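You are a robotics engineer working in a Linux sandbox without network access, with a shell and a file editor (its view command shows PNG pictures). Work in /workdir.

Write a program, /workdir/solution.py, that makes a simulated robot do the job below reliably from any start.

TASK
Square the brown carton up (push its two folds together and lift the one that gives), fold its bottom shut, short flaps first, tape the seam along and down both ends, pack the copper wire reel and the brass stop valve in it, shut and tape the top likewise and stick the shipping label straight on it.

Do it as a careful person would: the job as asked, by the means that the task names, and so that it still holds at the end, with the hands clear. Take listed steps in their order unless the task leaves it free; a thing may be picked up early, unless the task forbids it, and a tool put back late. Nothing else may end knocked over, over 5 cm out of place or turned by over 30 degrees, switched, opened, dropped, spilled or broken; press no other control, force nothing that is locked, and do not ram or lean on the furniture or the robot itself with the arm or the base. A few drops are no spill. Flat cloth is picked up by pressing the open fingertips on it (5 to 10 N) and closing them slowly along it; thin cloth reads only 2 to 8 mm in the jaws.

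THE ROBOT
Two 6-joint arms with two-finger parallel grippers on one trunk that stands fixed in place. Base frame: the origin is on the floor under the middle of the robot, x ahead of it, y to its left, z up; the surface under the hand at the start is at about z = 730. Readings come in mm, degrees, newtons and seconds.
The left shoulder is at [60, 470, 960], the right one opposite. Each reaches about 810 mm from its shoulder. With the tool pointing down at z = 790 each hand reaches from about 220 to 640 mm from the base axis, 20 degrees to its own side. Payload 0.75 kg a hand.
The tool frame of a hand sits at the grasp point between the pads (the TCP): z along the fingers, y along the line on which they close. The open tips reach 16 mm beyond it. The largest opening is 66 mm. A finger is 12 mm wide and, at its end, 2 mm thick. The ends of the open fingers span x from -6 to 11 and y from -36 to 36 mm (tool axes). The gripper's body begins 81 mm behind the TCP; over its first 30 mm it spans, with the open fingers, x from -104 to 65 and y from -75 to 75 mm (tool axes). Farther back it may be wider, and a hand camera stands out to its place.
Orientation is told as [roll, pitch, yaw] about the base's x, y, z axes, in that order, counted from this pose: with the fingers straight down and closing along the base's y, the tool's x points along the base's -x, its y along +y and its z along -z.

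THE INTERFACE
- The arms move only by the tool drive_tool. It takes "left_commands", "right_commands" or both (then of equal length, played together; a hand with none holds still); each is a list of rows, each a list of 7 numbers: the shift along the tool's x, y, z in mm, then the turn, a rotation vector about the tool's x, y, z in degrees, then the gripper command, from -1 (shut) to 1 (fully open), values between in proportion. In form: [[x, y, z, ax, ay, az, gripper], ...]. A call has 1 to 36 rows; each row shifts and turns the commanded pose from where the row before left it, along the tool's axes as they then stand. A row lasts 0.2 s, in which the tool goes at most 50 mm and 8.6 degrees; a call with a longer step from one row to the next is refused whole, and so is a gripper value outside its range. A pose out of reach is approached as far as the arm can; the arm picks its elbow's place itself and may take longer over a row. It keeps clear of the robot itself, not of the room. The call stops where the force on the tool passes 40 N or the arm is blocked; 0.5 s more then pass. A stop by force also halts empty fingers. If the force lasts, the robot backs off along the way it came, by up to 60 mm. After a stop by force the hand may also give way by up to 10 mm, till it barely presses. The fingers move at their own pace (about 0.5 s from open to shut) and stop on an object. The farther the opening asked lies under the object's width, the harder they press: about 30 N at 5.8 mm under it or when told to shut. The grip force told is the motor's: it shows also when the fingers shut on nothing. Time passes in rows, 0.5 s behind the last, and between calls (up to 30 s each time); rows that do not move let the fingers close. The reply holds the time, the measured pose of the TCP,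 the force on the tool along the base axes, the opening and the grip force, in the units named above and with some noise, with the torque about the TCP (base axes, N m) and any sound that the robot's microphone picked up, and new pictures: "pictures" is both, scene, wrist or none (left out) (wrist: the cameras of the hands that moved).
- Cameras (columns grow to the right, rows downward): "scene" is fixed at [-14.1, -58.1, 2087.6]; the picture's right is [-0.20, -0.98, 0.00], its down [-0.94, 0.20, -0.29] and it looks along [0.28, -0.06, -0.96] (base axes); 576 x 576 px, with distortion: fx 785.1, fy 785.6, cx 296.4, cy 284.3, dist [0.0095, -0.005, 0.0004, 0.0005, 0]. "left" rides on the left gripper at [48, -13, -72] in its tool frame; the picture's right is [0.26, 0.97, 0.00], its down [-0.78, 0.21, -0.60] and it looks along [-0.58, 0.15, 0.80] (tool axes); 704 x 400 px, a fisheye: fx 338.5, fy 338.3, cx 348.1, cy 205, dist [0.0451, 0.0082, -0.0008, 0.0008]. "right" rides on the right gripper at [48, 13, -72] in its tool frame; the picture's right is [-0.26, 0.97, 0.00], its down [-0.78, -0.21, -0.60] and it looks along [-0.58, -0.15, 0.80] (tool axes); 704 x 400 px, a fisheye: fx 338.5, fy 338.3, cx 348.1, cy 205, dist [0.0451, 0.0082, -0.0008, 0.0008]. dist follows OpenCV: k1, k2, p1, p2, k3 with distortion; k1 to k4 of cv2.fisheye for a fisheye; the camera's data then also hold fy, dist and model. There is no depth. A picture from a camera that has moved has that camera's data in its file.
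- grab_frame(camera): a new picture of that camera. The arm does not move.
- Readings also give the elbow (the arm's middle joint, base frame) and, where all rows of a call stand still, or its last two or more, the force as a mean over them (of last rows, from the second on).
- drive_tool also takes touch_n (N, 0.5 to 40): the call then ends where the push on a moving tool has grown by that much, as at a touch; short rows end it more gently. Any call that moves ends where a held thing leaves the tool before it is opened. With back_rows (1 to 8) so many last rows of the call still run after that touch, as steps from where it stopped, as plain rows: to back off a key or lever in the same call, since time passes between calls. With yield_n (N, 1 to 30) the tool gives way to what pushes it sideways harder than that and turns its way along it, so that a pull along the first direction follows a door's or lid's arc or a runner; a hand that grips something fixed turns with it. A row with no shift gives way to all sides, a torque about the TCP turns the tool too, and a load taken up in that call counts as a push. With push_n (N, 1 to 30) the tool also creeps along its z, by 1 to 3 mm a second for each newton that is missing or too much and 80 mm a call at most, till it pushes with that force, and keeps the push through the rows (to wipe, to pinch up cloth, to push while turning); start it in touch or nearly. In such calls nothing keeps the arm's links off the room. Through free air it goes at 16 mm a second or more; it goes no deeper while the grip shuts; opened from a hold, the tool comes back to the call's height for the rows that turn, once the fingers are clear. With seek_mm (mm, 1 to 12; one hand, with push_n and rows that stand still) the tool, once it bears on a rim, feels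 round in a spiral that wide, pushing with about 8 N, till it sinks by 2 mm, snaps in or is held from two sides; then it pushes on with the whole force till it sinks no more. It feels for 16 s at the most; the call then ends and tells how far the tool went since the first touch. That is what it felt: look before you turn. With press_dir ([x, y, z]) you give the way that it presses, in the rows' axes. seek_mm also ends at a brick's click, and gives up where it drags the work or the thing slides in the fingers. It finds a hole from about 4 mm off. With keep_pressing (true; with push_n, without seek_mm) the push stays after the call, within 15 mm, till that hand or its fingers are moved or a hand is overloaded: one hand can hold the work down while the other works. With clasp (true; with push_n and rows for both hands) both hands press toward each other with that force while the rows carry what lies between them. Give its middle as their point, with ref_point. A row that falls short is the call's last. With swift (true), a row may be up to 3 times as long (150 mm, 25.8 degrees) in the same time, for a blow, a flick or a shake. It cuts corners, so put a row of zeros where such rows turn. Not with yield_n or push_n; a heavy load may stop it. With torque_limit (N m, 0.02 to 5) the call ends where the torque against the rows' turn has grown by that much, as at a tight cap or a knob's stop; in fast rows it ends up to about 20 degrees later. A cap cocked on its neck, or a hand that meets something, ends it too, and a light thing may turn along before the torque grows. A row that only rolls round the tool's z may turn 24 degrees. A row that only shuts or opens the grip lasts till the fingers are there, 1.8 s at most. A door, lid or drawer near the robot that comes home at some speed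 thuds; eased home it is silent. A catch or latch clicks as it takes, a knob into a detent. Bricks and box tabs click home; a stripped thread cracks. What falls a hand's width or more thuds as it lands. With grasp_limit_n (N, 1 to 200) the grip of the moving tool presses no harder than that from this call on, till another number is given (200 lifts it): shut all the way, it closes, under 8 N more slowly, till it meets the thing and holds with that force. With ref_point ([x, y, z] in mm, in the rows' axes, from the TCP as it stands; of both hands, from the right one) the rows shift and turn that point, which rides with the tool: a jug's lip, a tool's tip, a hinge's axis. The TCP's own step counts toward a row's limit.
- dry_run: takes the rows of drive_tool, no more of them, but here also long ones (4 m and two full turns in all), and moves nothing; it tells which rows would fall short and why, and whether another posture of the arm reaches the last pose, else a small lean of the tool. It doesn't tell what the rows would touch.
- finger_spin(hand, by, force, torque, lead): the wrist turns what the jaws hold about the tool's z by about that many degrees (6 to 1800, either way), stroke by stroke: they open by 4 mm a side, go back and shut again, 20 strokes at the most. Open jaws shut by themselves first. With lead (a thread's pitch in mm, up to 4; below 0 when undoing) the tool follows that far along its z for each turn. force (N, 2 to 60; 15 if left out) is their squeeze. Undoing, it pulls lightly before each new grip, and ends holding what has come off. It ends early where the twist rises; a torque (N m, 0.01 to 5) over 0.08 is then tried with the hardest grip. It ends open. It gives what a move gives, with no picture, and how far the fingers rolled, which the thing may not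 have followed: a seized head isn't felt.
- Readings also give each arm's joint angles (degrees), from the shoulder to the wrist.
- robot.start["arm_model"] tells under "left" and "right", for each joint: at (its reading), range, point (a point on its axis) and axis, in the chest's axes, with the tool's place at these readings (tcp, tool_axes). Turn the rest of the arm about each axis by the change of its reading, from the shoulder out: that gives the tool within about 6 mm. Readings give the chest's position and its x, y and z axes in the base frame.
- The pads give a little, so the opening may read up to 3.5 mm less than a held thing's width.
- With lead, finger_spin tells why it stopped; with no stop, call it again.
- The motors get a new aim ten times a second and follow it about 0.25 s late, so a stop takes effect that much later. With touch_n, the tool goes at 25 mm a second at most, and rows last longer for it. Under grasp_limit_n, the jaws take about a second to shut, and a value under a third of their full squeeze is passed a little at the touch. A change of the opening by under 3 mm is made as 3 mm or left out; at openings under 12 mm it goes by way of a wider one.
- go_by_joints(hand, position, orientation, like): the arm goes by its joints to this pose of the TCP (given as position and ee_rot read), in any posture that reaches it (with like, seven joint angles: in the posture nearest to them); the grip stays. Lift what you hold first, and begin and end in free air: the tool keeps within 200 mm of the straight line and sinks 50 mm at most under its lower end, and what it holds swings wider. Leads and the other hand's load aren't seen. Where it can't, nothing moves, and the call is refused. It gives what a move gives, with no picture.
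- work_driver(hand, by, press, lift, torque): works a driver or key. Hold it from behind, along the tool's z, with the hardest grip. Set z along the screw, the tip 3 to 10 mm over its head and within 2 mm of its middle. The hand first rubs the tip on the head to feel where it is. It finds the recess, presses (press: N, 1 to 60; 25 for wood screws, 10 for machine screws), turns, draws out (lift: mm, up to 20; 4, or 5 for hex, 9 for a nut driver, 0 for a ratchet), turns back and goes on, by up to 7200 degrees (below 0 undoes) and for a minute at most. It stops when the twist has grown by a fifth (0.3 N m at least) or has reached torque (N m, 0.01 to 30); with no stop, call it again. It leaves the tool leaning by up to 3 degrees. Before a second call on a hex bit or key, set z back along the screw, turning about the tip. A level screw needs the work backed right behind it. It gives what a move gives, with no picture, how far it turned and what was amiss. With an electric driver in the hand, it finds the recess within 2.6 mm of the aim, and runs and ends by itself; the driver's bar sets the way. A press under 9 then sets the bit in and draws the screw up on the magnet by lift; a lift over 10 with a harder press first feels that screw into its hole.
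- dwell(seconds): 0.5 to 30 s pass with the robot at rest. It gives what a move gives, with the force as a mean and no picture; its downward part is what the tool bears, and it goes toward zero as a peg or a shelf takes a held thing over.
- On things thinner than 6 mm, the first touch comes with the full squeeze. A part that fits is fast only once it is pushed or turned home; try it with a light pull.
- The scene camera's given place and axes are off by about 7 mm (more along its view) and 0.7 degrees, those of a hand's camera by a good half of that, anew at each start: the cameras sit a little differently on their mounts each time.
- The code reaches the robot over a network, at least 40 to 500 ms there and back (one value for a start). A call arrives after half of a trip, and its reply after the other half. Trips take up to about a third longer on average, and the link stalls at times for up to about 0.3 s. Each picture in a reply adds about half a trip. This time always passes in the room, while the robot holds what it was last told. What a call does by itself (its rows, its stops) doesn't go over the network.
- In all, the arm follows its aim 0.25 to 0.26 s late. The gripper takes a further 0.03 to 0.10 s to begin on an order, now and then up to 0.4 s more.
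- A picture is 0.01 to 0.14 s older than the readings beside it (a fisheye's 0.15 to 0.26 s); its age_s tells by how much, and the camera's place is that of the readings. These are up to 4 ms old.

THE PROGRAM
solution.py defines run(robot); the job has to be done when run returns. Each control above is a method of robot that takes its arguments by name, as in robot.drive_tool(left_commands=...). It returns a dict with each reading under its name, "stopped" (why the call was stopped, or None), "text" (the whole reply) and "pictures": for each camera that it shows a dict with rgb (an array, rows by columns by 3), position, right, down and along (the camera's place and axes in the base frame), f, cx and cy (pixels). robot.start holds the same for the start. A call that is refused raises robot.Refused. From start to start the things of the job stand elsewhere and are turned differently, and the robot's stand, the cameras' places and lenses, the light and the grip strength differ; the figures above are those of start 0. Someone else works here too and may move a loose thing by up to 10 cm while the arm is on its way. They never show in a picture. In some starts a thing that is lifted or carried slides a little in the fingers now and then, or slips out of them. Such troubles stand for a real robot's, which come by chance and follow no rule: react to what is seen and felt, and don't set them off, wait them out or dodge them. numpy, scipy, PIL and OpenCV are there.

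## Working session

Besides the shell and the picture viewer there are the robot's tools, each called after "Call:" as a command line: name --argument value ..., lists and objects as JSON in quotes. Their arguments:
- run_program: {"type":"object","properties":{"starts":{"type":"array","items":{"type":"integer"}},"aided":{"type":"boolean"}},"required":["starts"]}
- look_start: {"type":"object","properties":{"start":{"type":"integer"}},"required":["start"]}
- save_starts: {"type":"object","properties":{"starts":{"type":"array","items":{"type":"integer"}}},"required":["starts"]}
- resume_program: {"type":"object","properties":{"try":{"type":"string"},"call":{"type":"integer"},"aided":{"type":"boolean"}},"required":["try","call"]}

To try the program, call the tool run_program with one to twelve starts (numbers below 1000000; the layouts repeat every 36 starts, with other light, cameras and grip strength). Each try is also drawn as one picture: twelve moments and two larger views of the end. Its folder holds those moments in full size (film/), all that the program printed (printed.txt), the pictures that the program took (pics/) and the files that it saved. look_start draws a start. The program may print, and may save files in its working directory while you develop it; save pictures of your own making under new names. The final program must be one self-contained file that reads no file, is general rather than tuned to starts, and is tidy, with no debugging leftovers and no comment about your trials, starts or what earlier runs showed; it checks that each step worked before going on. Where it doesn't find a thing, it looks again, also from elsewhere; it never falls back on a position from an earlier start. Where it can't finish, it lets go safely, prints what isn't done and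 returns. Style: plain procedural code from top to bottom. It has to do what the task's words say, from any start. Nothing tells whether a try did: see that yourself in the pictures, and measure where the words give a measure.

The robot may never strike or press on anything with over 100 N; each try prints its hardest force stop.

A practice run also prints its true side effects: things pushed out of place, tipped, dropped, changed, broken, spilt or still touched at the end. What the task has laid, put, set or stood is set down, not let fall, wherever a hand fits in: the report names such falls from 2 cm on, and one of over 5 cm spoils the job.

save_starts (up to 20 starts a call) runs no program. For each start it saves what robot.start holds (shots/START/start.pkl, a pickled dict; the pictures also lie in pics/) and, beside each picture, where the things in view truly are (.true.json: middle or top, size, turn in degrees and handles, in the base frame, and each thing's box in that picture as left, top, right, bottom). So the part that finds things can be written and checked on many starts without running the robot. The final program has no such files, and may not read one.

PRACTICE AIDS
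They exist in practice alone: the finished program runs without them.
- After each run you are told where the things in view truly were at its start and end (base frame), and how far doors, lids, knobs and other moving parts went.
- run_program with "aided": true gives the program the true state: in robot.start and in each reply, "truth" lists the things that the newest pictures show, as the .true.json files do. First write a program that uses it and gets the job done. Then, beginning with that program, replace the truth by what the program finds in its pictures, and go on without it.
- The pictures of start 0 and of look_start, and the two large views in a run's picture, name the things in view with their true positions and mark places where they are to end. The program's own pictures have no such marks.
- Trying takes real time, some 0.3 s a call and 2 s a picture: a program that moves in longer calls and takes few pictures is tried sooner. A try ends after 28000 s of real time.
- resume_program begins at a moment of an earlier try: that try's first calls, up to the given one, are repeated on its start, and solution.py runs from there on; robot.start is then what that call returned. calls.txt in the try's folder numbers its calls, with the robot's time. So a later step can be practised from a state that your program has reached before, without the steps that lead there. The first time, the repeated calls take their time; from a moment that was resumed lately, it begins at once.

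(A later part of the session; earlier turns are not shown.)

```bash
cd /workdir && cat src/f_job.py
```

```text
# ---------------------------------------------------------------- the job

def survey():
    ROOM["unknown"] = [solid((600, 0, TABLE + 60), (900, 3000, 120))]
    views = look_around()
    if not calibrate(views):
        views += look_around(8)
        if not calibrate(views):
            raise Trouble("the pictures do not tell where the hands truly are")
    for hand in HANDS:
        anchor(hand)
    learn_colours(views)
    for name in SHAPES:
        find(name, views)
    gun = THINGS["gun"]
    ROOM["unknown"] = [solid(own(gun, [0, -400, 30]), (900, 600, 60), rot(Z, gun[3]))]


def slide(flat, goal):
    """Slides the flat carton to the goal; where the left hand cannot reach it, the right one brings it part of the way."""
    def room_for(option):
        for hand, way in drag_way(flat, *option).items():
            yield from margins(hand, way, 0, obstacles("table", "flat carton"))

    options = [(goal, {LEFT: (x, y), RIGHT: (x + 270, y)}) for y in (0, -35, -90) for x in (-50, -90)]
    shift = np.r_[own(goal, 75 * X) - own(flat, 75 * X), 0]
    partway = flat + shift * np.clip(50 / (norm(shift) + 1), 0.5, 1)
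    ways = drag_way(flat, *choose(options + [(partway, {RIGHT: (75, 0)})], room_for, "to slide the carton", 6))
    for hand in ways:
        set_jaws(hand, 0, 0)
    if LEFT not in ways:
        travel(left=ASIDE)
    approach(**ways)
    if has_moved("flat carton", photograph(*HANDS, "scene")):
        return
    go(**{hand: way[1:3] for hand, way in ways.items()}, step=8, still=1)
    felt = {hand: (actual(hand)[2] - TABLE - 10) * Z for hand in ways}
    go(**{hand: [moved(pose, felt[hand]) for pose in way[3:-1]] for hand, way in ways.items()}, step=8)
    go(**{hand: way[-1] for hand, way in ways.items()})
    note("flat carton", goal)


def feel_table(flat):
    """Rests the fingers on the table beside the folds, and corrects each arm's height by that."""
    go(*beside_folds(flat, 14, 20), step=15)
    go(*pressed(beside_folds(flat, -2, 20), 3, 0), step=4, still=2)
    errors = STATE["errors"].copy()
    misses = [TABLE - actual(hand, [8, 0, 16])[2] for hand in HANDS]
    if np.abs(misses).max() > 9:
        raise Trouble("the fingers did not come down on the table")
    errors[[8, 26, 38]] += [*misses, np.mean(misses)]
    adopt(errors)


def span():
    return norm(actual(LEFT, FOLD_EDGE) - actual(RIGHT, FOLD_EDGE))


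def make_room():
    for name in GOODS:
        if THINGS[name][1] < NEAREST_Y:
            pass_on(name)
    stand, goal = standing_place(work_place(UPSIDE_DOWN)), None
    STATE["stand"] = stand
    for _ in range(7):
        flat = find("flat carton", look_at(own(THINGS["flat carton"], 75 * X)))
        if min(squaring_margins(flat, stand, obstacles("table", "flat carton"))) > 10:
            return
        goal = squaring_place(flat, stand) if goal is None else goal
        if norm((goal - flat) * [1, 1, 0, 3]) < 8:
            return
        slide(flat, goal)
    raise Trouble("the carton would not slide to where there is room")


def square_up():
    """The left fingers rest on the table as a stop; the right ones push the carton against them and lift their fold."""
    flat, stand = THINGS["flat carton"], STATE["stand"]
    way = opening_way(flat, stand)
    for hand in HANDS:
        set_jaws(hand, 40, 0)
    approach(*unzip([beside_folds(flat, 70, 20)] + way))
    if has_moved("flat carton", photograph(*HANDS, "scene")):
        raise Trouble("the carton has been moved")
    feel_table(flat)
    met = shifted(flat, ((actual(LEFT, FOLD_EDGE) - flat[:3]) @ heading(flat[3]) + 110) * X)
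    way[:4] = opening_way(met, stand)[:4]
    go(pressed(beside_folds(met, 0, 0), 2)[0], beside_folds(flat, 4, 20)[1], still=1)
    go(right=beside_folds(met, 2.5, -12)[1], step=3)
    go(*pressed(way[0], 3, 0), still=2, lead=False)
    if span() < 364:
        raise Trouble("a hand has slipped over its fold")
    go(*unzip([pressed(pair, force, 0) for pair, force in zip(way[1:4], (3, 2, 0))]), step=4, still=2, lead=False)
    if abs(span() - 342) > 16:
        raise Trouble("the carton did not open")
    del ROOM["flat carton"]
    go(*unzip(way[4:]), step=10, turn=4, still=2)
    turning, lowering, leaving = standing_way(stand)
    go(*unzip(turning), step=12)
    call("dwell", seconds=8)
    if abs(span() - 160) > 15:
        raise Trouble("the carton has slipped from between the hands")
    go(*unzip(lowering), step=8, still=1)
    go(*unzip(leaving), step=8)
    note_carton(place=stand, waist=UPSIDE_DOWN, shear=10, flaps=np.zeros(4), lying=False, taped=False)
    look_at_carton()


def fold_end_flaps():
    for side in (1, 0):
        for tries_left in (3, 2, 1, 0):
            if CARTON["flaps"][side] > 79:
                break
            if not tries_left:
                raise Trouble("a short flap does not stay down")
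            hinge, inward = side_of(CARTON["place"], CARTON["waist"], side, CARTON["shear"])
            way = choose([short_flap_way(hinge, inward, turn) for turn in (1 - 2 * (side == 0), 1 - 2 * side)],
                         lambda way: margins(RIGHT, way, 66, obstacles("table", "carton")), "to fold a short flap", 10)
            travel(ASIDE, entry(RIGHT, way))
            go(right=way[1:-2], step=6, turn=4, still=1)
            set_jaws(RIGHT, 27)
            call("dwell", seconds=3.5)
            set_jaws(RIGHT, 66)
            go(right=way[-2:], step=12)
            CARTON["flaps"][side] = 87
            look_at_carton(side)


def carry(way):
    coming, lifting, carrying, leaving = way
    set_jaws(LEFT, 0, 0)
    set_jaws(RIGHT, 50, 0)
    approach(*unzip(sum(way, [])))
    go(*unzip(coming[1:]), step=10)
    go(*unzip(lifting), step=4)
    go(*unzip(carrying), step=15, turn=6)
    go(*unzip(leaving), step=5)


def shift_carton():
    """Brings the carton to where there is room to work on it, unless it is there."""
    waist = CARTON["waist"]
    for _ in range(3):
        if min(work_margins(CARTON["place"], waist)) > 14:
            return
        work = work_place(waist)
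        if norm((CARTON["place"] - work) * [1, 1, 0, 3]) < 12:
            return
        carry(shifting_way(CARTON["place"], work, waist))
        note_carton(place=work)
        look_at_carton()
    raise Trouble("the carton does not stay where there is room")


def fold_side_flaps():
    """Both hands shut the long flaps; then the left one reaches over the seam and holds them both."""
    place, waist = CARTON["place"], CARTON["waist"]
    ways = unzip(long_flaps_way(place, waist, CARTON["shear"], CARTON["flaps"][2:]))
    for hand in HANDS:
        set_jaws(hand, 0, 0)
    approach(*ways)
    go(*[way[1:-1] for way in ways], step=6, still=3)
    if max(actual(hand)[2] for hand in HANDS) > TABLE + waist + 66:
        raise Trouble("a long flap does not shut")
    go(left=holding_way(place, waist)["ahead"], step=6)
    go(right=ways[1][-1], step=12)
    note_carton(shear=0, flaps=np.full(4, 90.0))
    if not measure_carton(look_at(own(place, (waist + 50) * Z), hands=[RIGHT]) + photograph(LEFT)):
        raise Trouble("the carton is not shut")


def fold_flaps():
    fold_end_flaps()
    shift_carton()


def hover_over(name, hand, way_for):
    """Brings a hand to the second point of its way to a thing, once its camera finds the thing where the way leads."""
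    for _ in range(4):
        approach(**{hand: way_for(THINGS[name])})
        if not has_moved(name, photograph(hand)):
            way = way_for(THINGS[name])
            approach(**{hand: way})
            go(**{hand: way[1]}, step=12, still=1)
            if not has_moved(name, photograph(hand)):
                return way
            go(**{hand: way[0]})
    raise Trouble(f"the {name} is not where it was")


def take_gun():
    def way_for(gun):
        way = best_lifting_way(gun, GUN_GRIP)
        return [moved(way[0], 90 * Z), moved(way[0], 35 * Z)] + way

    set_jaws(RIGHT, 66, 0)
    way = hover_over("gun", RIGHT, way_for)
    set_jaws(RIGHT, 43, 0)
    go(right=[moved(way[2], 25 * Z), way[2]], step=6, still=1)
    set_jaws(RIGHT, 0, 4)
    if not 12 < opening(RIGHT) < 28:
        set_jaws(RIGHT, 43)
        raise Trouble("the gun's handle is not in the jaws")
    del ROOM["gun"]
    STATE.setdefault("gun's place", THINGS["gun"])
    STATE["grip"] = GUN_GRIP
    photograph(RIGHT)
    ARM[RIGHT].update(held="gun", load=(2, 8 * Z), carried=carried_gun(GUN_GRIP))
    go(right=way[3:-2], step=12, turn=4)
    ARM[RIGHT].update(load=(4.3, GUN_GRIP[0] + GUN_GRIP[1] @ [20, -8, 26]))
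    go(right=way[-2:], step=15, turn=4)


def put_gun_back():
    way = best_lifting_way(STATE["gun's place"], STATE["grip"])[::-1]
    approach(right=way)
    go(right=[way[1], moved(way[2], 2 * Z)], step=12, turn=4)
    ARM[RIGHT].update(load=(2, 8 * Z))
    go(right=way[3:], step=12, turn=4)
    ARM[RIGHT].update(EMPTY)
    note("gun", STATE["gun's place"])
    set_jaws(RIGHT, 43, 4)
    go(right=moved(way[-1], 90 * Z))


def press_on_wall(stage):
    """Rolls the hand farther and farther, till the roller presses hard enough; gives the strip's way with that roll."""
    def twist():
        return STATE["reply"]["right_ft_torque"] @ aimed(RIGHT)[1][:, 2]

    free, width, lever = twist(), opening(RIGHT), -(aimed(RIGHT)[1] @ ARM[RIGHT]["point"])[2] / 1000
    for pry in range(0, 28, 3):
        strip = strip_way(CARTON["place"], CARTON["waist"], STATE["grip"], pry)
        go(right=strip[stage], step=4, turn=3, still=2)
        if abs(twist() - free) > 4.8 * lever:
            break
        if opening(RIGHT) < width + (pry - 12) / 5:
            raise Trouble("the carton gives way to the roller")
    return strip


def lay_strip():
    grip = STATE["grip"]
    strip, holding = strip_way(CARTON["place"], CARTON["waist"], grip), holding_way(CARTON["place"], CARTON["waist"])
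    ARM[RIGHT]["point"] = grip[0] + grip[1] @ ROLLER
    approach(right=whole(strip))
    photograph(*HANDS, "scene")
    go(left=(*aimed(LEFT), -13 * Z))
    go(right=strip["coming"][1:], step=10, still=2)
    strip = press_on_wall("starting")
    go(right=strip["rising"], step=4, turn=3)
    go(left=(*aimed(LEFT), -6 * Z))
    STATE["sounds"] = ""
    go(right=strip["first"], step=4, turn=3)
    if "rip" not in STATE["sounds"]:
        raise Trouble("the tape does not pay out")
    CARTON["taped"] = True
    go(left=holding["yielding"], step=15)
    go(right=strip["second"], step=6, turn=3)
    go(left=holding["behind"], step=12)
    go(right=strip["rounding"], step=3.5, turn=3, still=2)
    strip = press_on_wall("bearing")
    go(right=strip["falling"], step=3.5, turn=3)
    STATE["sounds"] = ""
    for waypoint in strip["cutting"]:
        if "snap" not in STATE["sounds"]:
            go(right=waypoint, step=4, turn=3, still=1)
    go(right=strip["leaving"], step=8)
    go(left=holding["leaving"], step=20)


def tape_seam():
    """A strip that leaves a gap, or ends short, gets a second one over it."""
    for tail in (43, 29):
        fold_side_flaps()
        take_gun()
        lay_strip()
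        put_gun_back()
        if tape_shown(look_at_carton() + look_at_ends(), tail):
            return
    raise Trouble("the tape is not all along the seam and down both ends")


def turn_over():
    goal = packing_place(CARTON["place"])
    if not CARTON["lying"]:
        carry(tipping_way(CARTON["place"], goal))
        note_carton(place=shifted(goal, -6 * X), lying=True)
        look_at_carton()
    carry(righting_way(CARTON["place"], goal))
    note_carton(place=goal, waist=UPRIGHT, shear=0, flaps=np.zeros(4), lying=False, taped=False)
    look_at_carton()


def spread_flaps():
    ways = unzip(spread_way(CARTON["place"]))
    for hand in HANDS:
        set_jaws(hand, 0, 0)
    approach(*ways)
    go(*[way[1:-3] for way in ways], step=6, still=10)
    go(*[way[-3:] for way in ways], step=10)
    CARTON["flaps"][2:] = -30
    look_at_carton(2, 3)
    if CARTON["flaps"][2:].max() > -15:
        raise Trouble("a long flap does not stay open")


def pick(name, hand):
    """Lifts the reel or the valve by its top rim; gives the hand's lean."""
    grasp = []

    def way_for(place):
        grasp[:] = best_grasp(hand, place, LEANS[hand], obstacles("table", name))[0] or ()
        if not grasp:
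            raise Trouble(f"the {hand} hand cannot get at the {name}")
        return grasp_way(place, *grasp)

    set_jaws(hand, 66, 0)
    way = hover_over(name, hand, way_for)
    go(**{hand: way[2]}, step=8, still=1)
    set_jaws(hand, 0, 4)
    if abs(opening(hand) - GOODS[name]) > 6:
        set_jaws(hand, 66)
        raise Trouble(f"the {name} is not in the jaws")
    shift = lifting_shift(name, hand, way)
    del ROOM[name]
    STATE["way back"] = way
    ARM[hand].update(held=name, carried=[shell(-36, 36, -36, 36, 10, 48)], load=GOODS_LOAD)
    go(**{hand: [moved(pose, shift) for pose in way[1::-1]]}, step=12)
    return grasp[1]


def set_down(hand, way):
    approach(**{hand: way})
    go(**{hand: way[1:-1]}, step=15)
    go(**{hand: way[-1]}, step=4, still=2)
    ARM[hand].update(EMPTY)
    set_jaws(hand, min(opening(hand) + 16, 66), 4)
    go(**{hand: way[-2::-1]}, step=15)


def pass_on(name):
    """The left hand brings a thing to where the right one can take it, if there is such a place."""
    grasp = best_grasp(LEFT, THINGS[name], LEANS[LEFT], obstacles("table", name))[0]
    if grasp is None or relay_place(name, grasp[1]) is None:
        return
    travel(right=ASIDE)
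    lean = pick(name, LEFT)
    foot = relay_place(name, lean)
    if foot is None:
        raise Trouble(f"there is no room to set the {name} down")
    set_down(LEFT, grasp_way(foot, *best_grasp(LEFT, foot, [lean], obstacles("table"))[0]))
    note(name, np.r_[foot[:3], THINGS[name][3]])


def pack():
    inside = look_inside()
    for name in sorted(set(GOODS) - set(inside), key=lambda name: norm(THINGS[name][:3] - SHOULDER[RIGHT][0])):
        if name not in ROOM:
            find(name, look_around())
        if best_grasp(RIGHT, THINGS[name], LEANS[RIGHT], obstacles("table", name))[1] < 10:
            pass_on(name)
        travel(left=ASIDE)
        set_down(RIGHT, packing_way(name, inside, pick(name, RIGHT)))
        inside = look_inside()
        if name not in inside:
            raise Trouble(f"the {name} is not in the carton")
    look_at_carton()


def peel_label():
    shift_carton()
    set_jaws(LEFT, 66, 0)
    travel(right=ASIDE)
    way = hover_over("label", LEFT, peeling_way)
    set_jaws(LEFT, 26, 0)
    go(left=way[2:5], step=4, still=1)
    set_jaws(LEFT, 0, 4)
    go(left=way[5:], step=6)
    pinched = np.r_[actual(LEFT), THINGS["label"][3] + 90]
    for hands in [], [RIGHT]:
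        found, score = search(look_at(own(pinched, 40 * X), hands=hands), HANGING_LABEL, pinched, (8, 8), 10)
        if score > 0.42:
            STATE["label's hold"] = (found - pinched)[:3] @ heading(pinched[3] + 90), found[3] - pinched[3]
            ARM[LEFT].update(held="label", carried=[shell(-36, 40, -40, 0, 16, 114)])
            return
    raise Trouble("the label is not in the jaws")


def stick_label():
    laying, dabbing = label_way(CARTON["place"], *STATE["label's hold"]), dabbing_way(CARTON["place"])
    held = ARM[LEFT]["held"]
    if held:
        approach(left=laying)
        go(left=laying[1:-3], step=4)
        ARM[LEFT].update(EMPTY)
    set_jaws(RIGHT, 0, 0)
    approach(right=dabbing)
    go(right=dabbing[1:12], step=8)
    if held:
        set_jaws(LEFT, 10, 0)
        go(left=laying[-3], still=2)
        go(left=laying[-2:], step=5)
    go(right=dabbing[12:], step=8)
    views = look_at_carton()
    middle = shifted(CARTON["place"], [0, LABEL_Y, UPRIGHT + 52.5 - 75]) - [0, 0, 0, 90]
    place, score = search(views, (SHAPES["label"][0][:2], []), middle, (24, 24), 16)
    STATE["label"] = place - middle, score
    if score < 0.5 or abs(place[3] - middle[3]) > 5:
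        raise Trouble("the label does not lie flat and straight on the top")


def erect():
    make_room()
    square_up()


# ---------------------------------------------------------------- when something goes wrong

def draw_back(hand):
    """Takes a hand away from what it may be touching."""
    p, axes = aimed(hand)
    away = [30 * Z] * 2 if ARM[hand]["held"] else [25 * unit(Z - axes[:, 2]), 40 * Z]
    with suppress(Trouble):
        go(**{hand: [(p, axes), (p + away[0], axes), (p + sum(away), axes)]}, step=8)


def let_go():
    """Puts back what the hands hold, but for the label, and takes them out of the way."""
    for hand in HANDS:
        name = ARM[hand]["held"]
        if name in ("gun", *GOODS) and opening(hand) < 8:
            note(name, THINGS[name] if name == "gun" else np.r_[actual(hand)[:2], THINGS[name][2:]])
            ARM[hand].update(EMPTY)
        draw_back(hand)
    for hand in HANDS:
        name = ARM[hand]["held"]
        if name == "gun":
            put_gun_back()
        elif name in GOODS:
            set_down(hand, STATE["way back"])
            note(name, THINGS[name])
        if name != "label":
            set_jaws(hand, 66, 0)
    travel(ASIDE, ASIDE)


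def take_stock():
    """Looks for everything anew."""
    if "carton" in ROOM:
        look_at_carton(*[side for side in range(4) if not CARTON["taped"] and (side > 1 or CARTON["flaps"][side] < 79)])
    views = look_around()
    for name in set(SHAPES) & set(ROOM):
        spot(name, views)


def accomplish(step):
    """Tells whether a step has worked, in one of a few attempts."""
    for attempt in range(5):
        try:
            if attempt:
                let_go()
            if attempt and step is not survey:
                take_stock()
            step()
            return True
        except (Trouble, STATE["robot"].Refused) as trouble:
            print(f"Trouble: {trouble}.")
    with suppress(Trouble, STATE["robot"].Refused):
        let_go()
    return False


STEPS = [("find the things", survey), ("square the carton up", erect),
         ("fold the bottom's short flaps", fold_flaps), ("shut and tape the bottom", tape_seam), ("turn the carton over", turn_over),
         ("open the top wide", spread_flaps), ("pack the reel and the valve", pack), ("fold the top's short flaps", fold_flaps),
         ("shut and tape the top", tape_seam), ("take the label", peel_label), ("stick the label on", stick_label)]


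def run(robot):
    wake(robot)
    for done, (_, step) in enumerate(STEPS):
        if not accomplish(step):
            print("Not done: " + "; ".join(words for words, _ in STEPS[done:]) + ".")
            return
    with suppress(Trouble):
        travel(ASIDE, ASIDE)
    print("The carton is packed, taped and labelled.")
```

```bash
cd /workdir && cat src/a_base.py src/dev.py
```

```text
"""Erects a carton, tapes its bottom, packs it, tapes its top and labels it.

Lengths are in mm, angles in degrees, forces in N, places in the base frame. A pose is (position, axes);
a waypoint is a pose, with the force that the tool is to exert there as an optional third member.
"""
import re
from contextlib import suppress

import cv2
import numpy as np
from scipy.sparse import coo_matrix
from scipy.sparse.csgraph import connected_components
from scipy.spatial.transform import Rotation

X, Y, Z = np.eye(3)
LEFT, RIGHT = HANDS = ("left", "right")
SIDE = {LEFT: 1, RIGHT: -1}
OTHER = {LEFT: RIGHT, RIGHT: LEFT}
TABLE = 730.0
STATE = {}  # the robot, its last reply, and what has been found out about the room


class Trouble(Exception):
    """A step has not worked."""


# ---------------------------------------------------------------- geometry

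def sin(angle):
    return np.sin(np.radians(angle))


def cos(angle):
    return np.cos(np.radians(angle))


def norm(v):
    return np.linalg.norm(v, axis=-1)


def unit(v):
    return np.asarray(v, float) / norm(v)[..., None]


def heading(angle):
    return np.stack([cos(angle), sin(angle), 0 * cos(angle)], -1)


def azimuth(v):
    return np.degrees(np.arctan2(v[1], v[0]))


def wrap(angle, period=360):
    return (angle + period / 2) % period - period / 2


def rot(axis, angle):
    x, y, z = unit(axis)
    k = np.array([[0, -z, y], [z, 0, -x], [-y, x, 0]])
    return np.eye(3) + sin(angle) * k + (1 - cos(angle)) * k @ k


def frame(z, x):
    """Axes with this z, and with x as near to the given one as can be."""
    y = unit(np.cross(z, x))
    return np.column_stack([np.cross(y, unit(z)), y, unit(z)])


def moved(pose, shift):
    return (pose[0] + shift, *pose[1:])


def grid(*ranges):
    return np.stack(np.meshgrid(*ranges, indexing="ij"), -1).reshape(-1, len(ranges)).astype(float)


# ---------------------------------------------------------------- the arms

LINKS = np.array([[0, 0, 0], [0, 0, 0], [60, 0, 300], [0, 0, 200], [0, 0, 100], [0, 0, 0]], float)
LOWEST = np.array([-175, -104, 2, -175, -105, -175.0])
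HIGHEST = np.array([175, 70, 178, 175, 126, 175.0])
STIFFNESS = np.array([1.2, 4.2, 3.8, 0.7, 1.3, 0.19])  # N m per degree
FARTHEST_LEAD = 50  # a command that lies much farther beyond the tool counts as a blocked arm
DOWN = np.diag([-1.0, 1, -1])
TIP = np.array([2, 0, 16.0])
SHOULDER = {hand: (np.array([60.0, 470 * SIDE[hand], 960]), np.eye(3)) for hand in HANDS}  # as the readings have it
ARM = {hand: {} for hand in HANDS}
EMPTY = dict(held=None, carried=[], load=(0, TIP), point=TIP)  # what a hand holds, its outline, its weight, where it pushes


def chain(hand, q, shoulder=None):
    """The joints' points and axes, and the tool's pose, at the joint angles q."""
    (p, axes), points, directions = shoulder or ARM[hand]["shoulder"], [], []
    roll = -SIDE[hand] * Z
    for link, axis, angle in zip(LINKS, (roll, Y, Y, roll, Y, roll), q):
        p = p + axes @ link
        points.append(p)
        directions.append(axes @ axis)
        axes = axes @ rot(axis, angle)
    return np.array(points), np.array(directions), p + 200 * axes[:, 2], axes


def forward(hand, q, shoulder=None):
    return chain(hand, q, shoulder)[2:]


def inverse(hand, pose, near=None, shoulder=None):
    """Joint angles for a pose, in the posture nearest to near; None if it is too far."""
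    p, axes = shoulder or ARM[hand]["shoulder"]
    w = (pose[0] - 200 * pose[1][:, 2] - p) @ axes
    d, upper, fore, crank = norm(w), np.hypot(60, 300), 300, np.arctan2(60, 300)
    if not 60 < d < upper + fore - 0.5:
        return None
    q2 = np.arctan2(np.hypot(w[0], w[1]), w[2]) - np.arccos((upper**2 + d**2 - fore**2) / (2 * upper * d)) - crank
    q3 = np.pi - np.arccos((upper**2 + fore**2 - d**2) / (2 * upper * fore)) + crank
    m = (axes @ rot(Z, azimuth(w)) @ rot(Y, np.degrees(q2 + q3))).T @ pose[1]
    s = -SIDE[hand]
    q = np.degrees([s * np.arctan2(w[1], w[0]), q2, q3, s * np.arctan2(m[1, 2], m[0, 2]),
                    np.arccos(np.clip(m[2, 2], -1, 1)), s * np.arctan2(m[2, 1], -m[2, 0])])
    return q if near is None or np.abs(q - near).sum() <= np.abs(flipped(q) - near).sum() else flipped(q)


def flipped(q):
    """The other posture of the wrist for the same pose."""
    return np.r_[q[:3], wrap(q[3] + 180), -q[4], wrap(q[5] + 180)]


def within(q, margin=0):
    return q is not None and (q > LOWEST + margin).all() and (q < HIGHEST - margin).all()


def lever(hand, q, point):
    """The matrix that turns a force at a point of the tool into joint torques."""
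    points, axes, p, tool = chain(hand, q)
    return np.cross(axes, p + tool @ point - points) / 1000


def moments(hand, q):
    """The moments of the arm's own weight about its joints, in N m."""
    points, axes, _, tool = chain(hand, q)
    index = np.arange(6)[:, None]
    arms = (points[4] + tool @ [-15, 0, 80] - points
            + 0.7 * (points[4] - points) * (index < 3) + 0.8 * (points[2] - points) * (index < 2))
    return (np.cross(arms, -0.0118 * Z) * axes).sum(1)


def strain(hand, q, load):
    """The share of its strength that the shoulder needs to raise the arm with a load."""
    return (moments(hand, q)[1] - load[0] * lever(hand, q, load[1])[1, 2]) / 15.7


def droop(hand, q):
    """How far the joints sag under the arm's weight and its load, and their dead band."""
    moment, (weight, middle) = moments(hand, q), ARM[hand]["load"]
    sag = moment * [0, 0.1034, 0.068, 0.466, 0.339, 0] - weight * lever(hand, q, middle) @ Z / STIFFNESS
    return sag, np.array([0.14, 0.27 + 0.0483 * abs(moment[1]), 0.43, 0.22, 0.18, 0.2])


def read_joints(hand):
    """The joint angles as read, refined by the finer reading of the tool's pose."""
    reply = STATE["reply"]
    q = np.array(reply[hand + "_joint angles"])[[0, 1, 3, 4, 5, 6]]
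    axes = Rotation.from_euler("xyz", reply[hand + "_ee_rot"], degrees=True).as_matrix() @ DOWN
    fine = inverse(hand, (np.array(reply[hand + "_position"]), axes), q, SHOULDER[hand])
    return fine if fine is not None and np.abs(fine - q).max() < 0.5 else q


def joints(hand):
    return read_joints(hand) + ARM[hand]["offset"]


def actual(hand, point=TIP):
    """Where a point of the tool has got to."""
    p, axes = forward(hand, joints(hand))
    return p + axes @ point


def aimed(hand):
    return forward(hand, ARM[hand]["aim"])


def opening(hand):
    return STATE["reply"][hand + "_gripper_width"]


def call(control, **arguments):
    reply = getattr(STATE["robot"], control)(**arguments)
    STATE["reply"] = {**STATE["reply"], **reply}
    STATE["sounds"] += str(reply.get("heard") or "")
    return reply


def by_joints(hand, q):
    """Sends an arm to the joint angles q by its joints; tells whether it went."""
    arm = ARM[hand]
    read = q - arm["offset"] - droop(hand, q)[0]
    p, axes = forward(hand, read, SHOULDER[hand])
    try:
        call("go_by_joints", hand=hand, position=p.tolist(), like=np.insert(read, 2, 0).tolist(),
             orientation=Rotation.from_matrix(axes @ DOWN).as_euler("xyz", degrees=True).tolist())
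    except STATE["robot"].Refused:
        return False
    arm.update(aim=q, lead=np.zeros(6), push=np.zeros(3), command=(p, axes))
    return True


def anchor(hand):
    """Makes the commanded pose known, as that which keeps the arm where it is."""
    if not by_joints(hand, joints(hand)):
        ARM[hand].update(aim=joints(hand), lead=np.zeros(6), push=np.zeros(3),
                         command=forward(hand, read_joints(hand), SHOULDER[hand]))


def next_row(hand, q, push, lead):
    """The row that brings the soft arm to the joint angles q, pushing with the given force."""
    arm = ARM[hand]
    sag, band = droop(hand, q)
    if lead:
        arm["lead"] = np.clip(arm["lead"] + 2 * (q - arm["aim"]), -band, band)
    beyond = lever(hand, q, arm["point"]) @ push / STIFFNESS
    beyond *= FARTHEST_LEAD / max(1000 * norm(np.radians(beyond) @ lever(hand, q, np.zeros(3))), FARTHEST_LEAD)
    goal = forward(hand, q + arm["lead"] - arm["offset"] - sag + beyond, SHOULDER[hand])
    p, axes = arm["command"]
    shift = axes.T @ (goal[0] - p)
    turn = Rotation.from_matrix(axes.T @ goal[1]).as_rotvec(degrees=True)
    shift, turn = shift * 49.5 / max(norm(shift), 49.5), turn * 8.5 / max(norm(turn), 8.5)
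    arm.update(aim=q, push=push, command=(p + axes @ shift, axes @ Rotation.from_rotvec(turn, True).as_matrix()))
    return [*shift.tolist(), *turn.tolist(), float(np.clip(arm["jaws"] / 33 - 1, -1, 1))]


def paced(tracks):
    """The tracks with rows put in where a shoulder rises with little strength to spare."""
    angles = {hand: np.array([ARM[hand]["aim"]] + [q for q, _ in track]) for hand, track in tracks.items()}
    splits = np.max([-np.diff(way[:, 1]) / np.interp([strain(hand, q, ARM[hand]["load"]) for q in way[:-1]], [0.86, 0.98], [7, 1.2])
                     for hand, way in angles.items()], 0)
    return {hand: [(q, push) for before, (after, push), n in zip(angles[hand], track, splits)
                   for q in np.linspace(before, after, max(int(n), 0) + 2)[1:]] for hand, track in tracks.items()}


def play(tracks, lead=True):
    """Plays a list of (joint angles, push) for each hand, a row for each."""
    tracks = paced(tracks)
    while any(tracks.values()):
        rows = {hand + "_commands": [next_row(hand, q, push, lead) for q, push in track[:36]]
                for hand, track in tracks.items()}
        reply, played = call("drive_tool", **rows), 36
        cause = reply["stopped"] or "out of reach" * ("out of reach" in reply["text"])
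        if cause:
            for hand in HANDS:
                anchor(hand)
            if "left the tool" not in cause or any(ARM[hand]["held"] in ("gun", "reel", "valve") for hand in tracks):
                raise Trouble(f"a move was cut short ({cause})")
            played = int(re.search(r"\d+", cause)[0])
        tracks = {hand: track[played:] for hand, track in tracks.items()}


def count_rows(a, b, step, turn):
    angle = np.degrees(np.arccos(np.clip((np.trace(a[1].T @ b[1]) - 1) / 2, -1, 1)))
    return int(np.ceil(max(norm(b[0] - a[0]) / step, angle / turn, 1)))


def go(left=None, right=None, step=25, turn=5, still=0, lead=True):
    """Moves the hands together in straight lines through their waypoints; step and turn are a row's."""
    ways = {hand: [way] if isinstance(way, tuple) else way for hand, way in zip(HANDS, (left, right)) if way}
    last = {hand: (*aimed(hand), ARM[hand]["push"]) for hand in ways}
    tracks = {hand: [(ARM[hand]["aim"], ARM[hand]["push"])] for hand in ways}
    for waypoints in zip(*ways.values()):
        goal = {hand: (*waypoint, np.zeros(3))[:3] for hand, waypoint in zip(ways, waypoints)}
        rows = max(max(count_rows(last[hand], goal[hand], step, turn),
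                       int(np.ceil(norm(goal[hand][2] - last[hand][2]) / 3))) for hand in ways)
        for hand, track in tracks.items():
            a, b = last[hand], goal[hand]
            twist = Rotation.from_matrix(a[1].T @ b[1]).as_rotvec()
            for k in np.arange(1, rows + 1) / rows:
                pose = a[0] + k * (b[0] - a[0]), a[1] @ Rotation.from_rotvec(k * twist).as_matrix()
                q = inverse(hand, pose, track[-1][0])
                if not within(q) or np.abs(q - track[-1][0]).max() > 60:
                    raise Trouble(f"the {hand} hand cannot reach {pose[0].round()}")
                track.append((q, a[2] + k * (b[2] - a[2])))
        last = goal
    play({hand: track[1:] + track[-1:] * still for hand, track in tracks.items()}, lead)


def set_jaws(hand, width, rows=3):
    """Opens or shuts the jaws with the arm at rest; with no rows, they move during the next move."""
    ARM[hand]["jaws"] = width
    if rows:
        play({hand: [(ARM[hand]["aim"], ARM[hand]["push"])] * rows})


def stick(tip, toward, slope, roll=0):
    """The pose with the fingertips at tip, pointing toward an azimuth and down by slope."""
    axes = frame(cos(slope) * heading(toward) - sin(slope) * Z, -sin(slope) * heading(toward) - cos(slope) * Z)
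    axes = axes @ rot(Z, roll)
    return tip - axes @ TIP, axes


# ---------------------------------------------------------------- keeping clear

def solid(middle, size, axes=np.eye(3)):
    return np.array(middle, float), axes, np.array(size, float) / 2


def shell(x0, x1, y0, y1, z0, z1, pitch=22):
    """Points on the surface of a block."""
    points = grid(*[np.linspace(a, b, int(np.ceil((b - a) / pitch)) + 1) for a, b in ((x0, x1), (y0, y1), (z0, z1))])
    return points[((points == [x0, y0, z0]) | (points == [x1, y1, z1])).any(1)]


FINGER = np.array([[x, y, z] for z in range(16, -53, -17)
                   for x in np.linspace(-3 - 0.37 * (16 - z), 8 + 0.32 * (16 - z), 3)
                   for y in (0, 2 + 0.37 * (16 - z))])
PALM = {hand: [shell(-25, 25, -76, 76, -99, -73), shell(-113, -60, -27, 27, -138, -93),
               shell(44, 65, -13 * SIDE[hand] - 14, -13 * SIDE[hand] + 14, -94, -72),
               shell(-60, -25, -20, 20, -133, -85), shell(-34, 34, -34, 34, -160, -100, 34)] for hand in HANDS}
ROOM = {"table": [solid((600, 0, TABLE - 100), (900, 3000, 200))], "beam": [solid((0, 0, 770), (350, 1400, 112))],
        "arm bases": [solid(p - 110 * Z, (110, 110, 100)) for p, _ in SHOULDER.values()],
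        "leaflets": [solid((662, 0, TABLE - 29), (120, 3000, 900), rot(Y, 29))]}


def obstacles(*without):
    return [block for name, blocks in ROOM.items() if name not in without for block in blocks]


def fingers(width):
    finger = FINGER + width / 2 * Y
    return [finger, finger * [1, -1, 1]]


def outline(hand, q, width=None, carried=None):
    """Points all over the arm, the hand and what it carries, and a radius for each."""
    points, _, p, axes = chain(hand, q)
    parts = PALM[hand] + (fingers(ARM[hand]["jaws"]) + ARM[hand]["carried"] if width is None else fingers(width) + carried)
    tool = np.vstack(parts) @ axes.T + p
    links = np.vstack([np.linspace(points[1], points[2], 7)[1:], np.linspace(points[2], points[4], 9),
                       p - 170 * axes[:, 2]])
    return np.vstack([tool, links]), np.r_[np.zeros(len(tool)), np.full(len(links), 40.0)]


def distance(points, block):
    beyond = np.abs((points - block[0]) @ block[1]) - block[2]
    return norm(np.maximum(beyond, 0)) + np.minimum(beyond.max(-1), 0)


def gap(points, radii, solids):
    return min((distance(points, block) - radii).min() for block in solids)


def arm_solids(hand, q):
    points, _, p, axes = chain(hand, q)
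    parts = [((0, 0, -28), (56, 90, 90)), ((20, 0, -86), (90, 152, 28)), ((-45, 0, -115), (140, 60, 55)),
             ((0, 0, -165), (76, 76, 130))]
    parts += [((part.max(0) + part.min(0)) / 2, np.ptp(part, axis=0)) for part in ARM[hand]["carried"]]
    links = [solid((a + b) / 2, (70, 70, norm(b - a) + 60), frame(b - a, np.cross(b - a, Z) + 1e-6))
             for a, b in (points[[1, 2]], points[[2, 4]])]
    return [solid(p + axes @ middle, size, axes) for middle, size in parts] + links


def joint_rows(hand, a, b):
    rows = 1
    while True:
        angles = np.linspace(a, b, rows + 1)
        poses = [forward(hand, q) for q in angles]
        if all(count_rows(u, v, 42, 7.5) == 1 for u, v in zip(poses, poses[1:])):
            return list(angles[1:])
        rows += 1 + rows // 8


def route(hand, a, b, solids):
    """Joint angles, row by row, that lead from a to b around the solids."""
    ends = [(points, gap(points, radii, solids)) for points, radii in (outline(hand, a), outline(hand, b))]

    def free(u, v):
        for q in np.linspace(u, v, int(np.abs(v - u).max() / 3) + 2):
            points, radii = outline(hand, q)
            if gap(points, radii, solids) < min(30, *[g - 3 + 0.15 * norm(points - end).max() for end, g in ends]):
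                return False
        return True

    def around(q):
        p, axes = forward(hand, q)
        home = unit((SHOULDER[hand][0] - p) * [1, 1, 0])
        near = [inverse(hand, (p + k * way, axes), q)
                for k in (50, 100, 160, 230) for way in (Z, -axes[:, 2], unit(Z + home), home)]
        return [q] + [c for c in near if within(c) and np.abs(c - q).max() < 70 and free(q, c)][:8]

    def length(way):
        return np.abs(np.diff(way, axis=0) * [2, 2, 2, 1, 1, 0.5]).max(1).sum()

    ways = [[a, b]]
    if not free(a, b):
        starts, goals, mean = around(a), around(b), (a + b) / 2
        high = [np.r_[mean[0] - back, lift, mean[3:]] for back in (0, 25, 50) for lift in ((-10, 80), (-35, 100))]
        ways = sorted(([a, u, v, b] for u in starts for v in goals), key=length)
        ways += sorted(([a, u, m, v, b] for u in starts[:5] for v in goals[:5] for m in high), key=length)
    for way in ways:
        if all(free(u, v) for u, v in zip(way[1:-2], way[2:-1])):
            return [q for u, v in zip(way, way[1:]) if norm(u - v) > 1e-6 for q in joint_rows(hand, u, v)] or [b]
    raise Trouble(f"there is no free way for the {hand} hand")


def sweep(ways):
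    """Plays ways of joint angles. Where a wrist is nearly straight, rows would lose the posture: joints take over."""
    bent = np.all([np.abs(way)[:, 4] > 9 for way in ways.values()], 0)
    for part in np.split(np.arange(len(bent)), np.flatnonzero(np.diff(bent)) + 1):
        if bent[part[0]]:
            play({hand: [(way[k], np.zeros(3)) for k in [*part, part[-1]]] for hand, way in ways.items()})
        elif not all(by_joints(hand, way[min(part[-1] + 1, len(way) - 1)]) for hand, way in ways.items()):
            raise Trouble("a wrist cannot turn over")


def travel(left=None, right=None):
    """Brings the hands through free air to poses or joint angles, together where their ways lie apart."""
    goals = {hand: inverse(hand, goal) if isinstance(goal, tuple) else np.array(goal, float)
             for hand, goal in zip(HANDS, (left, right)) if goal is not None}
    for hand, q in goals.items():
        if not within(q):
            raise Trouble(f"a place is out of the {hand} hand's reach")
    room = obstacles()
    if len(goals) == 2:
        ways = {hand: route(hand, ARM[hand]["aim"], goals[hand], room) for hand in HANDS}
        rows = max(map(len, ways.values()))
        ways = {hand: way + way[-1:] * (rows - len(way)) for hand, way in ways.items()}
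        apart = [gap(*outline(LEFT, a), arm_solids(RIGHT, b)) for a, b in zip(ways[LEFT], ways[RIGHT])]
        if min(apart) > min(40, apart[0] - 3, apart[-1] - 3):
            return sweep(ways)
    for hand in sorted(goals, key=lambda h: -gap(*outline(h, goals[h]), arm_solids(OTHER[h], ARM[OTHER[h]]["aim"]))):
        sweep({hand: route(hand, ARM[hand]["aim"], goals[hand], room + arm_solids(OTHER[hand], ARM[OTHER[hand]]["aim"]))})


def wake(robot):
    STATE.update(robot=robot, reply=robot.start, sounds="", errors=np.zeros(42))
    for hand in HANDS:
        ARM[hand].update(offset=np.zeros(6), shoulder=SHOULDER[hand], jaws=66, **EMPTY)
        anchor(hand)


# ================================================================ DEV
import sys, builtins, pickle, glob, os, time, traceback, base64, zlib
np.set_printoptions(precision=0, suppress=True, linewidth=200)
DEV = {'log': [], 'truth': {}, 'moves': 0, 'marks': [], 'cases': [], 'stop': None, 'resume': None}
def say(*a): print(*a, file=open('say.txt', 'a'))
_call = call
def _note(r, control):
    for t in r.get('truth') or []:
        o = DEV['truth'].get(t['name']); held = [ARM[h].get('held') for h in HANDS]
        if o and t['name'] in NAMES.values() and not any(NAMES.get(n) == t['name'] for n in held) and o.get('call') == DEV['moves'] - 1 and norm(np.subtract(t['centre'], o['centre'])) > 8:
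            near = min(norm(np.array(STATE['reply'][h + '_position']) - t['centre']) for h in HANDS)
            if t['name'] != 'brown carton' or min(ARM[h]['jaws'] for h in HANDS) > 60: say(f"!! moved #{DEV['moves']} {t['name']} {o['centre']} {o['yaw']} -> {t['centre']} {t['yaw']} tilt {t['tilt']} hand {near:.0f}")
    for t in r.get('truth') or []: DEV['truth'][t['name'].replace('brown carton ', '')] = dict(t, call=DEV['moves'], t=r.get('time_s', STATE.get('reply', r).get('time_s')))
    DEV['log'].append(dict({k: v for k, v in r.items() if k not in ('pictures', 'arm_model')}, control=control, arm={h: dict(ARM[h]) for h in HANDS}, errors=STATE.get('errors'),
                           carton=pickle.loads(pickle.dumps(CARTON)), pics={k: {a: b for a, b in v.items() if a != 'rgb'} for k, v in (r.get('pictures') or {}).items()}))
def call(control, **arguments):
    r = _call(control, **arguments)
    DEV['moves'] += 1
    _note(r, control)
    if r.get('stopped') or (r.get('heard') or '').replace('rip', '').strip(', ') or 'out of reach' in r.get('text', ''): say(f"   #{DEV['moves']} t{r['time_s']}", (r.get('stopped') or '')[:120], r.get('heard') or '', *[l for l in r['text'].split('\n') if 'out of reach' in l])
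    return r
def twist(): return np.array(STATE['reply']['right_ft_torque']) @ forward(RIGHT, joints(RIGHT))[1][:, 2]
def T(n): return DEV['truth'][n]
def dump():
    pickle.dump({k: DEV[k] for k in ('log', 'marks', 'cases', 'truth')}, open('log.pkl', 'wb'))
def checkpoint(tag):
    s = {k: v for k, v in STATE.items() if k not in ('robot', 'reply')}
    pickle.dump(dict(STATE=s, ARM=ARM, ROOM=ROOM, THINGS=THINGS, CARTON=CARTON, truth=DEV['truth'], moves=DEV['moves'], tag=tag), open(f'cp_{tag}.pkl', 'wb'))
    say(f"== {tag} call {DEV['moves']} t{STATE['reply']['time_s']}")
def restore(robot, blob):
    d = pickle.loads(zlib.decompress(base64.b64decode(blob)))
    STATE.update(d['STATE'], robot=robot, reply=robot.start)
    for k, v in (('ARM', ARM), ('ROOM', ROOM), ('THINGS', THINGS), ('CARTON', CARTON)): v.clear(); v.update(d[k])
    DEV.update(truth=d['truth'], moves=d['moves'])
    if CARTON: CARTON.setdefault('taped', False)
    return d['tag']
NAMES = {'flat carton': 'brown carton', 'gun': 'red tape gun', 'reel': 'copper wire reel', 'valve': 'brass stop valve', 'label': 'shipping label'}
def true_carton(tr=None, state=None):
    tr = tr or DEV['truth']; state = state or CARTON
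    f, b = np.array(tr['brown carton']['centre']), np.array(tr['back wall']['centre']); O = (f + b) / 2
    end = 'bottom' if state['waist'] == UPSIDE_DOWN else 'top'
    if state['lying']: return dict(place=np.r_[O[:2], TABLE, wrap(azimuth(f - b) - 90, 180)], shear=0, flaps=np.full(4, 90.), z=O[2])
    yaw = wrap(tr['brown carton']['yaw'], 180); flaps = np.zeros(4)
    for n in ('left', 'right', 'front', 'back'):
        t = tr.get(f'{n} {end} flap')
        if t is None: continue
        d = (t['pivot'] - O) @ rot(Z, yaw); flaps[int(d[0] < 0) if n in ('left', 'right') else 2 + int(d[1] < 0)] = t['now']
    return dict(place=np.r_[O[:2], TABLE, yaw], shear=wrap(azimuth(f - b) - yaw - 90, 180), flaps=flaps, z=O[2])
def brief(c): return f"{c['place'][[0, 1]].round(1).tolist()} yaw {c['place'][3]:.1f} sh {c['shear']:.0f} fl {np.array(c['flaps'])}" + (f" z{c['z'] - TABLE:.0f}" if 'z' in c else '')
_measure = globals().get('measure_carton')
def measure_carton(views, sides=()):
    ok = _measure(views, sides); o = f"   seen {ok} {brief(CARTON)} sc {STATE.get('score', 0):.2f}"
    if DEV['truth']:
        t = true_carton(); o += f" err {(CARTON['place'] - t['place'])[[0, 1, 3]].round(1).tolist()} true sh {t['shear']:.0f} {t['flaps']} z{t['z'] - TABLE:.0f}"
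    say(o); return ok
_spot = spot
def spot(name, views):
    ok = _spot(name, views); t = DEV['truth'].get(NAMES[name])
    say(f"   spot {name} {ok and THINGS[name][[0, 1, 3]]}", f"err {np.r_[THINGS[name][:2] - t['centre'][:2], wrap(THINGS[name][3] - t['yaw'], 180)].round(1).tolist()}" if ok and t else '', f"sc {STATE.get('score', 0):.2f}")
    return ok
_search = search
def search(*a, **k):
    r = _search(*a, **k); STATE['score'] = r[1]; return r
_roomiest = roomiest
def roomiest(*a):
    r = _roomiest(*a); STATE['margin'] = r[1]; return r
def traced(name, after=lambda r, *a: ''):
    f = globals()[name]
    def g(*a, **k):
        r = f(*a, **k); say(f"   {name} #{DEV['moves']}", after(r, *a)); return r
    globals()[name] = g
traced('work_place', lambda r, *a: f"{r[[0, 1, 3]]} m{STATE['margin']:.0f}")
traced('squaring_place', lambda r, *a: f"{r[[0, 1, 3]]} m{STATE['margin']:.0f}")
traced('standing_place', lambda r, *a: f"{r[[0, 1, 3]]} m{STATE['margin']:.0f}")
traced('packing_place', lambda r, *a: f"{r[[0, 1, 3]]} m{STATE['margin']:.0f}")
traced('relay_place', lambda r, *a: f"{r if r is None else r[[0, 1, 3]]} m{STATE['margin']:.0f}")
traced('tape_shown', lambda r, *a: (100 * STATE['contrast']))
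traced('stick_label', lambda r, *a: f"{STATE['label'][0].round(1).tolist()} sc {STATE['label'][1]:.2f} true {T('shipping label')['centre']} {T('shipping label')['yaw']}" if DEV['truth'] else STATE['label'])
STEPS[-1] = (STEPS[-1][0], stick_label)
traced('peel_label', lambda r, *a: f"{np.round(STATE[chr(108) + 'abel' + chr(39) + 's hold'], 1).tolist()} sc {STATE['score']:.2f}")
STEPS[-2] = (STEPS[-2][0], peel_label)
traced('span', lambda r: f"{r:.1f}")
traced('feel_table', lambda r, *a: STATE['errors'][[8, 26]].round(1).tolist())
for _n in ('slide', 'take_gun', 'lay_strip', 'put_gun_back', 'pick', 'set_down', 'carry'): traced(_n, lambda r, *a: f"w {opening(LEFT)} {opening(RIGHT)}")
traced('look_inside', lambda r, *a: f"{ {k: ((v - CARTON['place'])[:3] @ rot(Z, CARTON['place'][3]))[:2].round().tolist() + [round(v[3])] for k, v in r.items()} } {[round(STATE.get('score ' + n, 0), 2) for n in ('reel', 'valve')]} true {[(T(NAMES[n])['centre'], T(NAMES[n])['tilt']) for n in ('reel', 'valve')] if DEV['truth'] else ''}")
_let_go = let_go
traced('press_on_wall', lambda r, *a: f"T{twist():.2f} w{opening(RIGHT)} {STATE['sounds']}")
def print(*a, **k):
    if k: return builtins.print(*a, **k)
    e = sys.exc_info()[1]
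    if e is None: return
    say('!!', str(e)[:110], [(f.name, f.lineno) for f in traceback.extract_tb(e.__traceback__) if f.name not in ('g', 'play', 'call')][1:])
    DEV['troubles'] = DEV.get('troubles', 0) + 1
    checkpoint(f"t{DEV['troubles']}"); dump()
    if DEV['troubles'] > DEV.get('most', 3): raise KeyboardInterrupt
def run(robot):
    _note(robot.start, 'start')
    first = restore(robot, DEV['resume']) if DEV['resume'] else (wake(robot), 0)[1]
    try:
        if 'exp' in globals(): exp(first); raise KeyboardInterrupt
        if isinstance(first, str): first = STATE['step']; _let_go(); take_stock()
        for k, (words, step) in enumerate(STEPS):
            if k < first: continue
            STATE['step'] = k; checkpoint(k)
            if k == DEV['stop']: break
            if not accomplish(step): say('FAIL', words); break
        else: travel(ASIDE, ASIDE); checkpoint(len(STEPS))
    except BaseException as e: say('ERR', repr(e), [(f.name, f.lineno) for f in traceback.extract_tb(e.__traceback__)][1:]); checkpoint('err')
    finally: dump()
```

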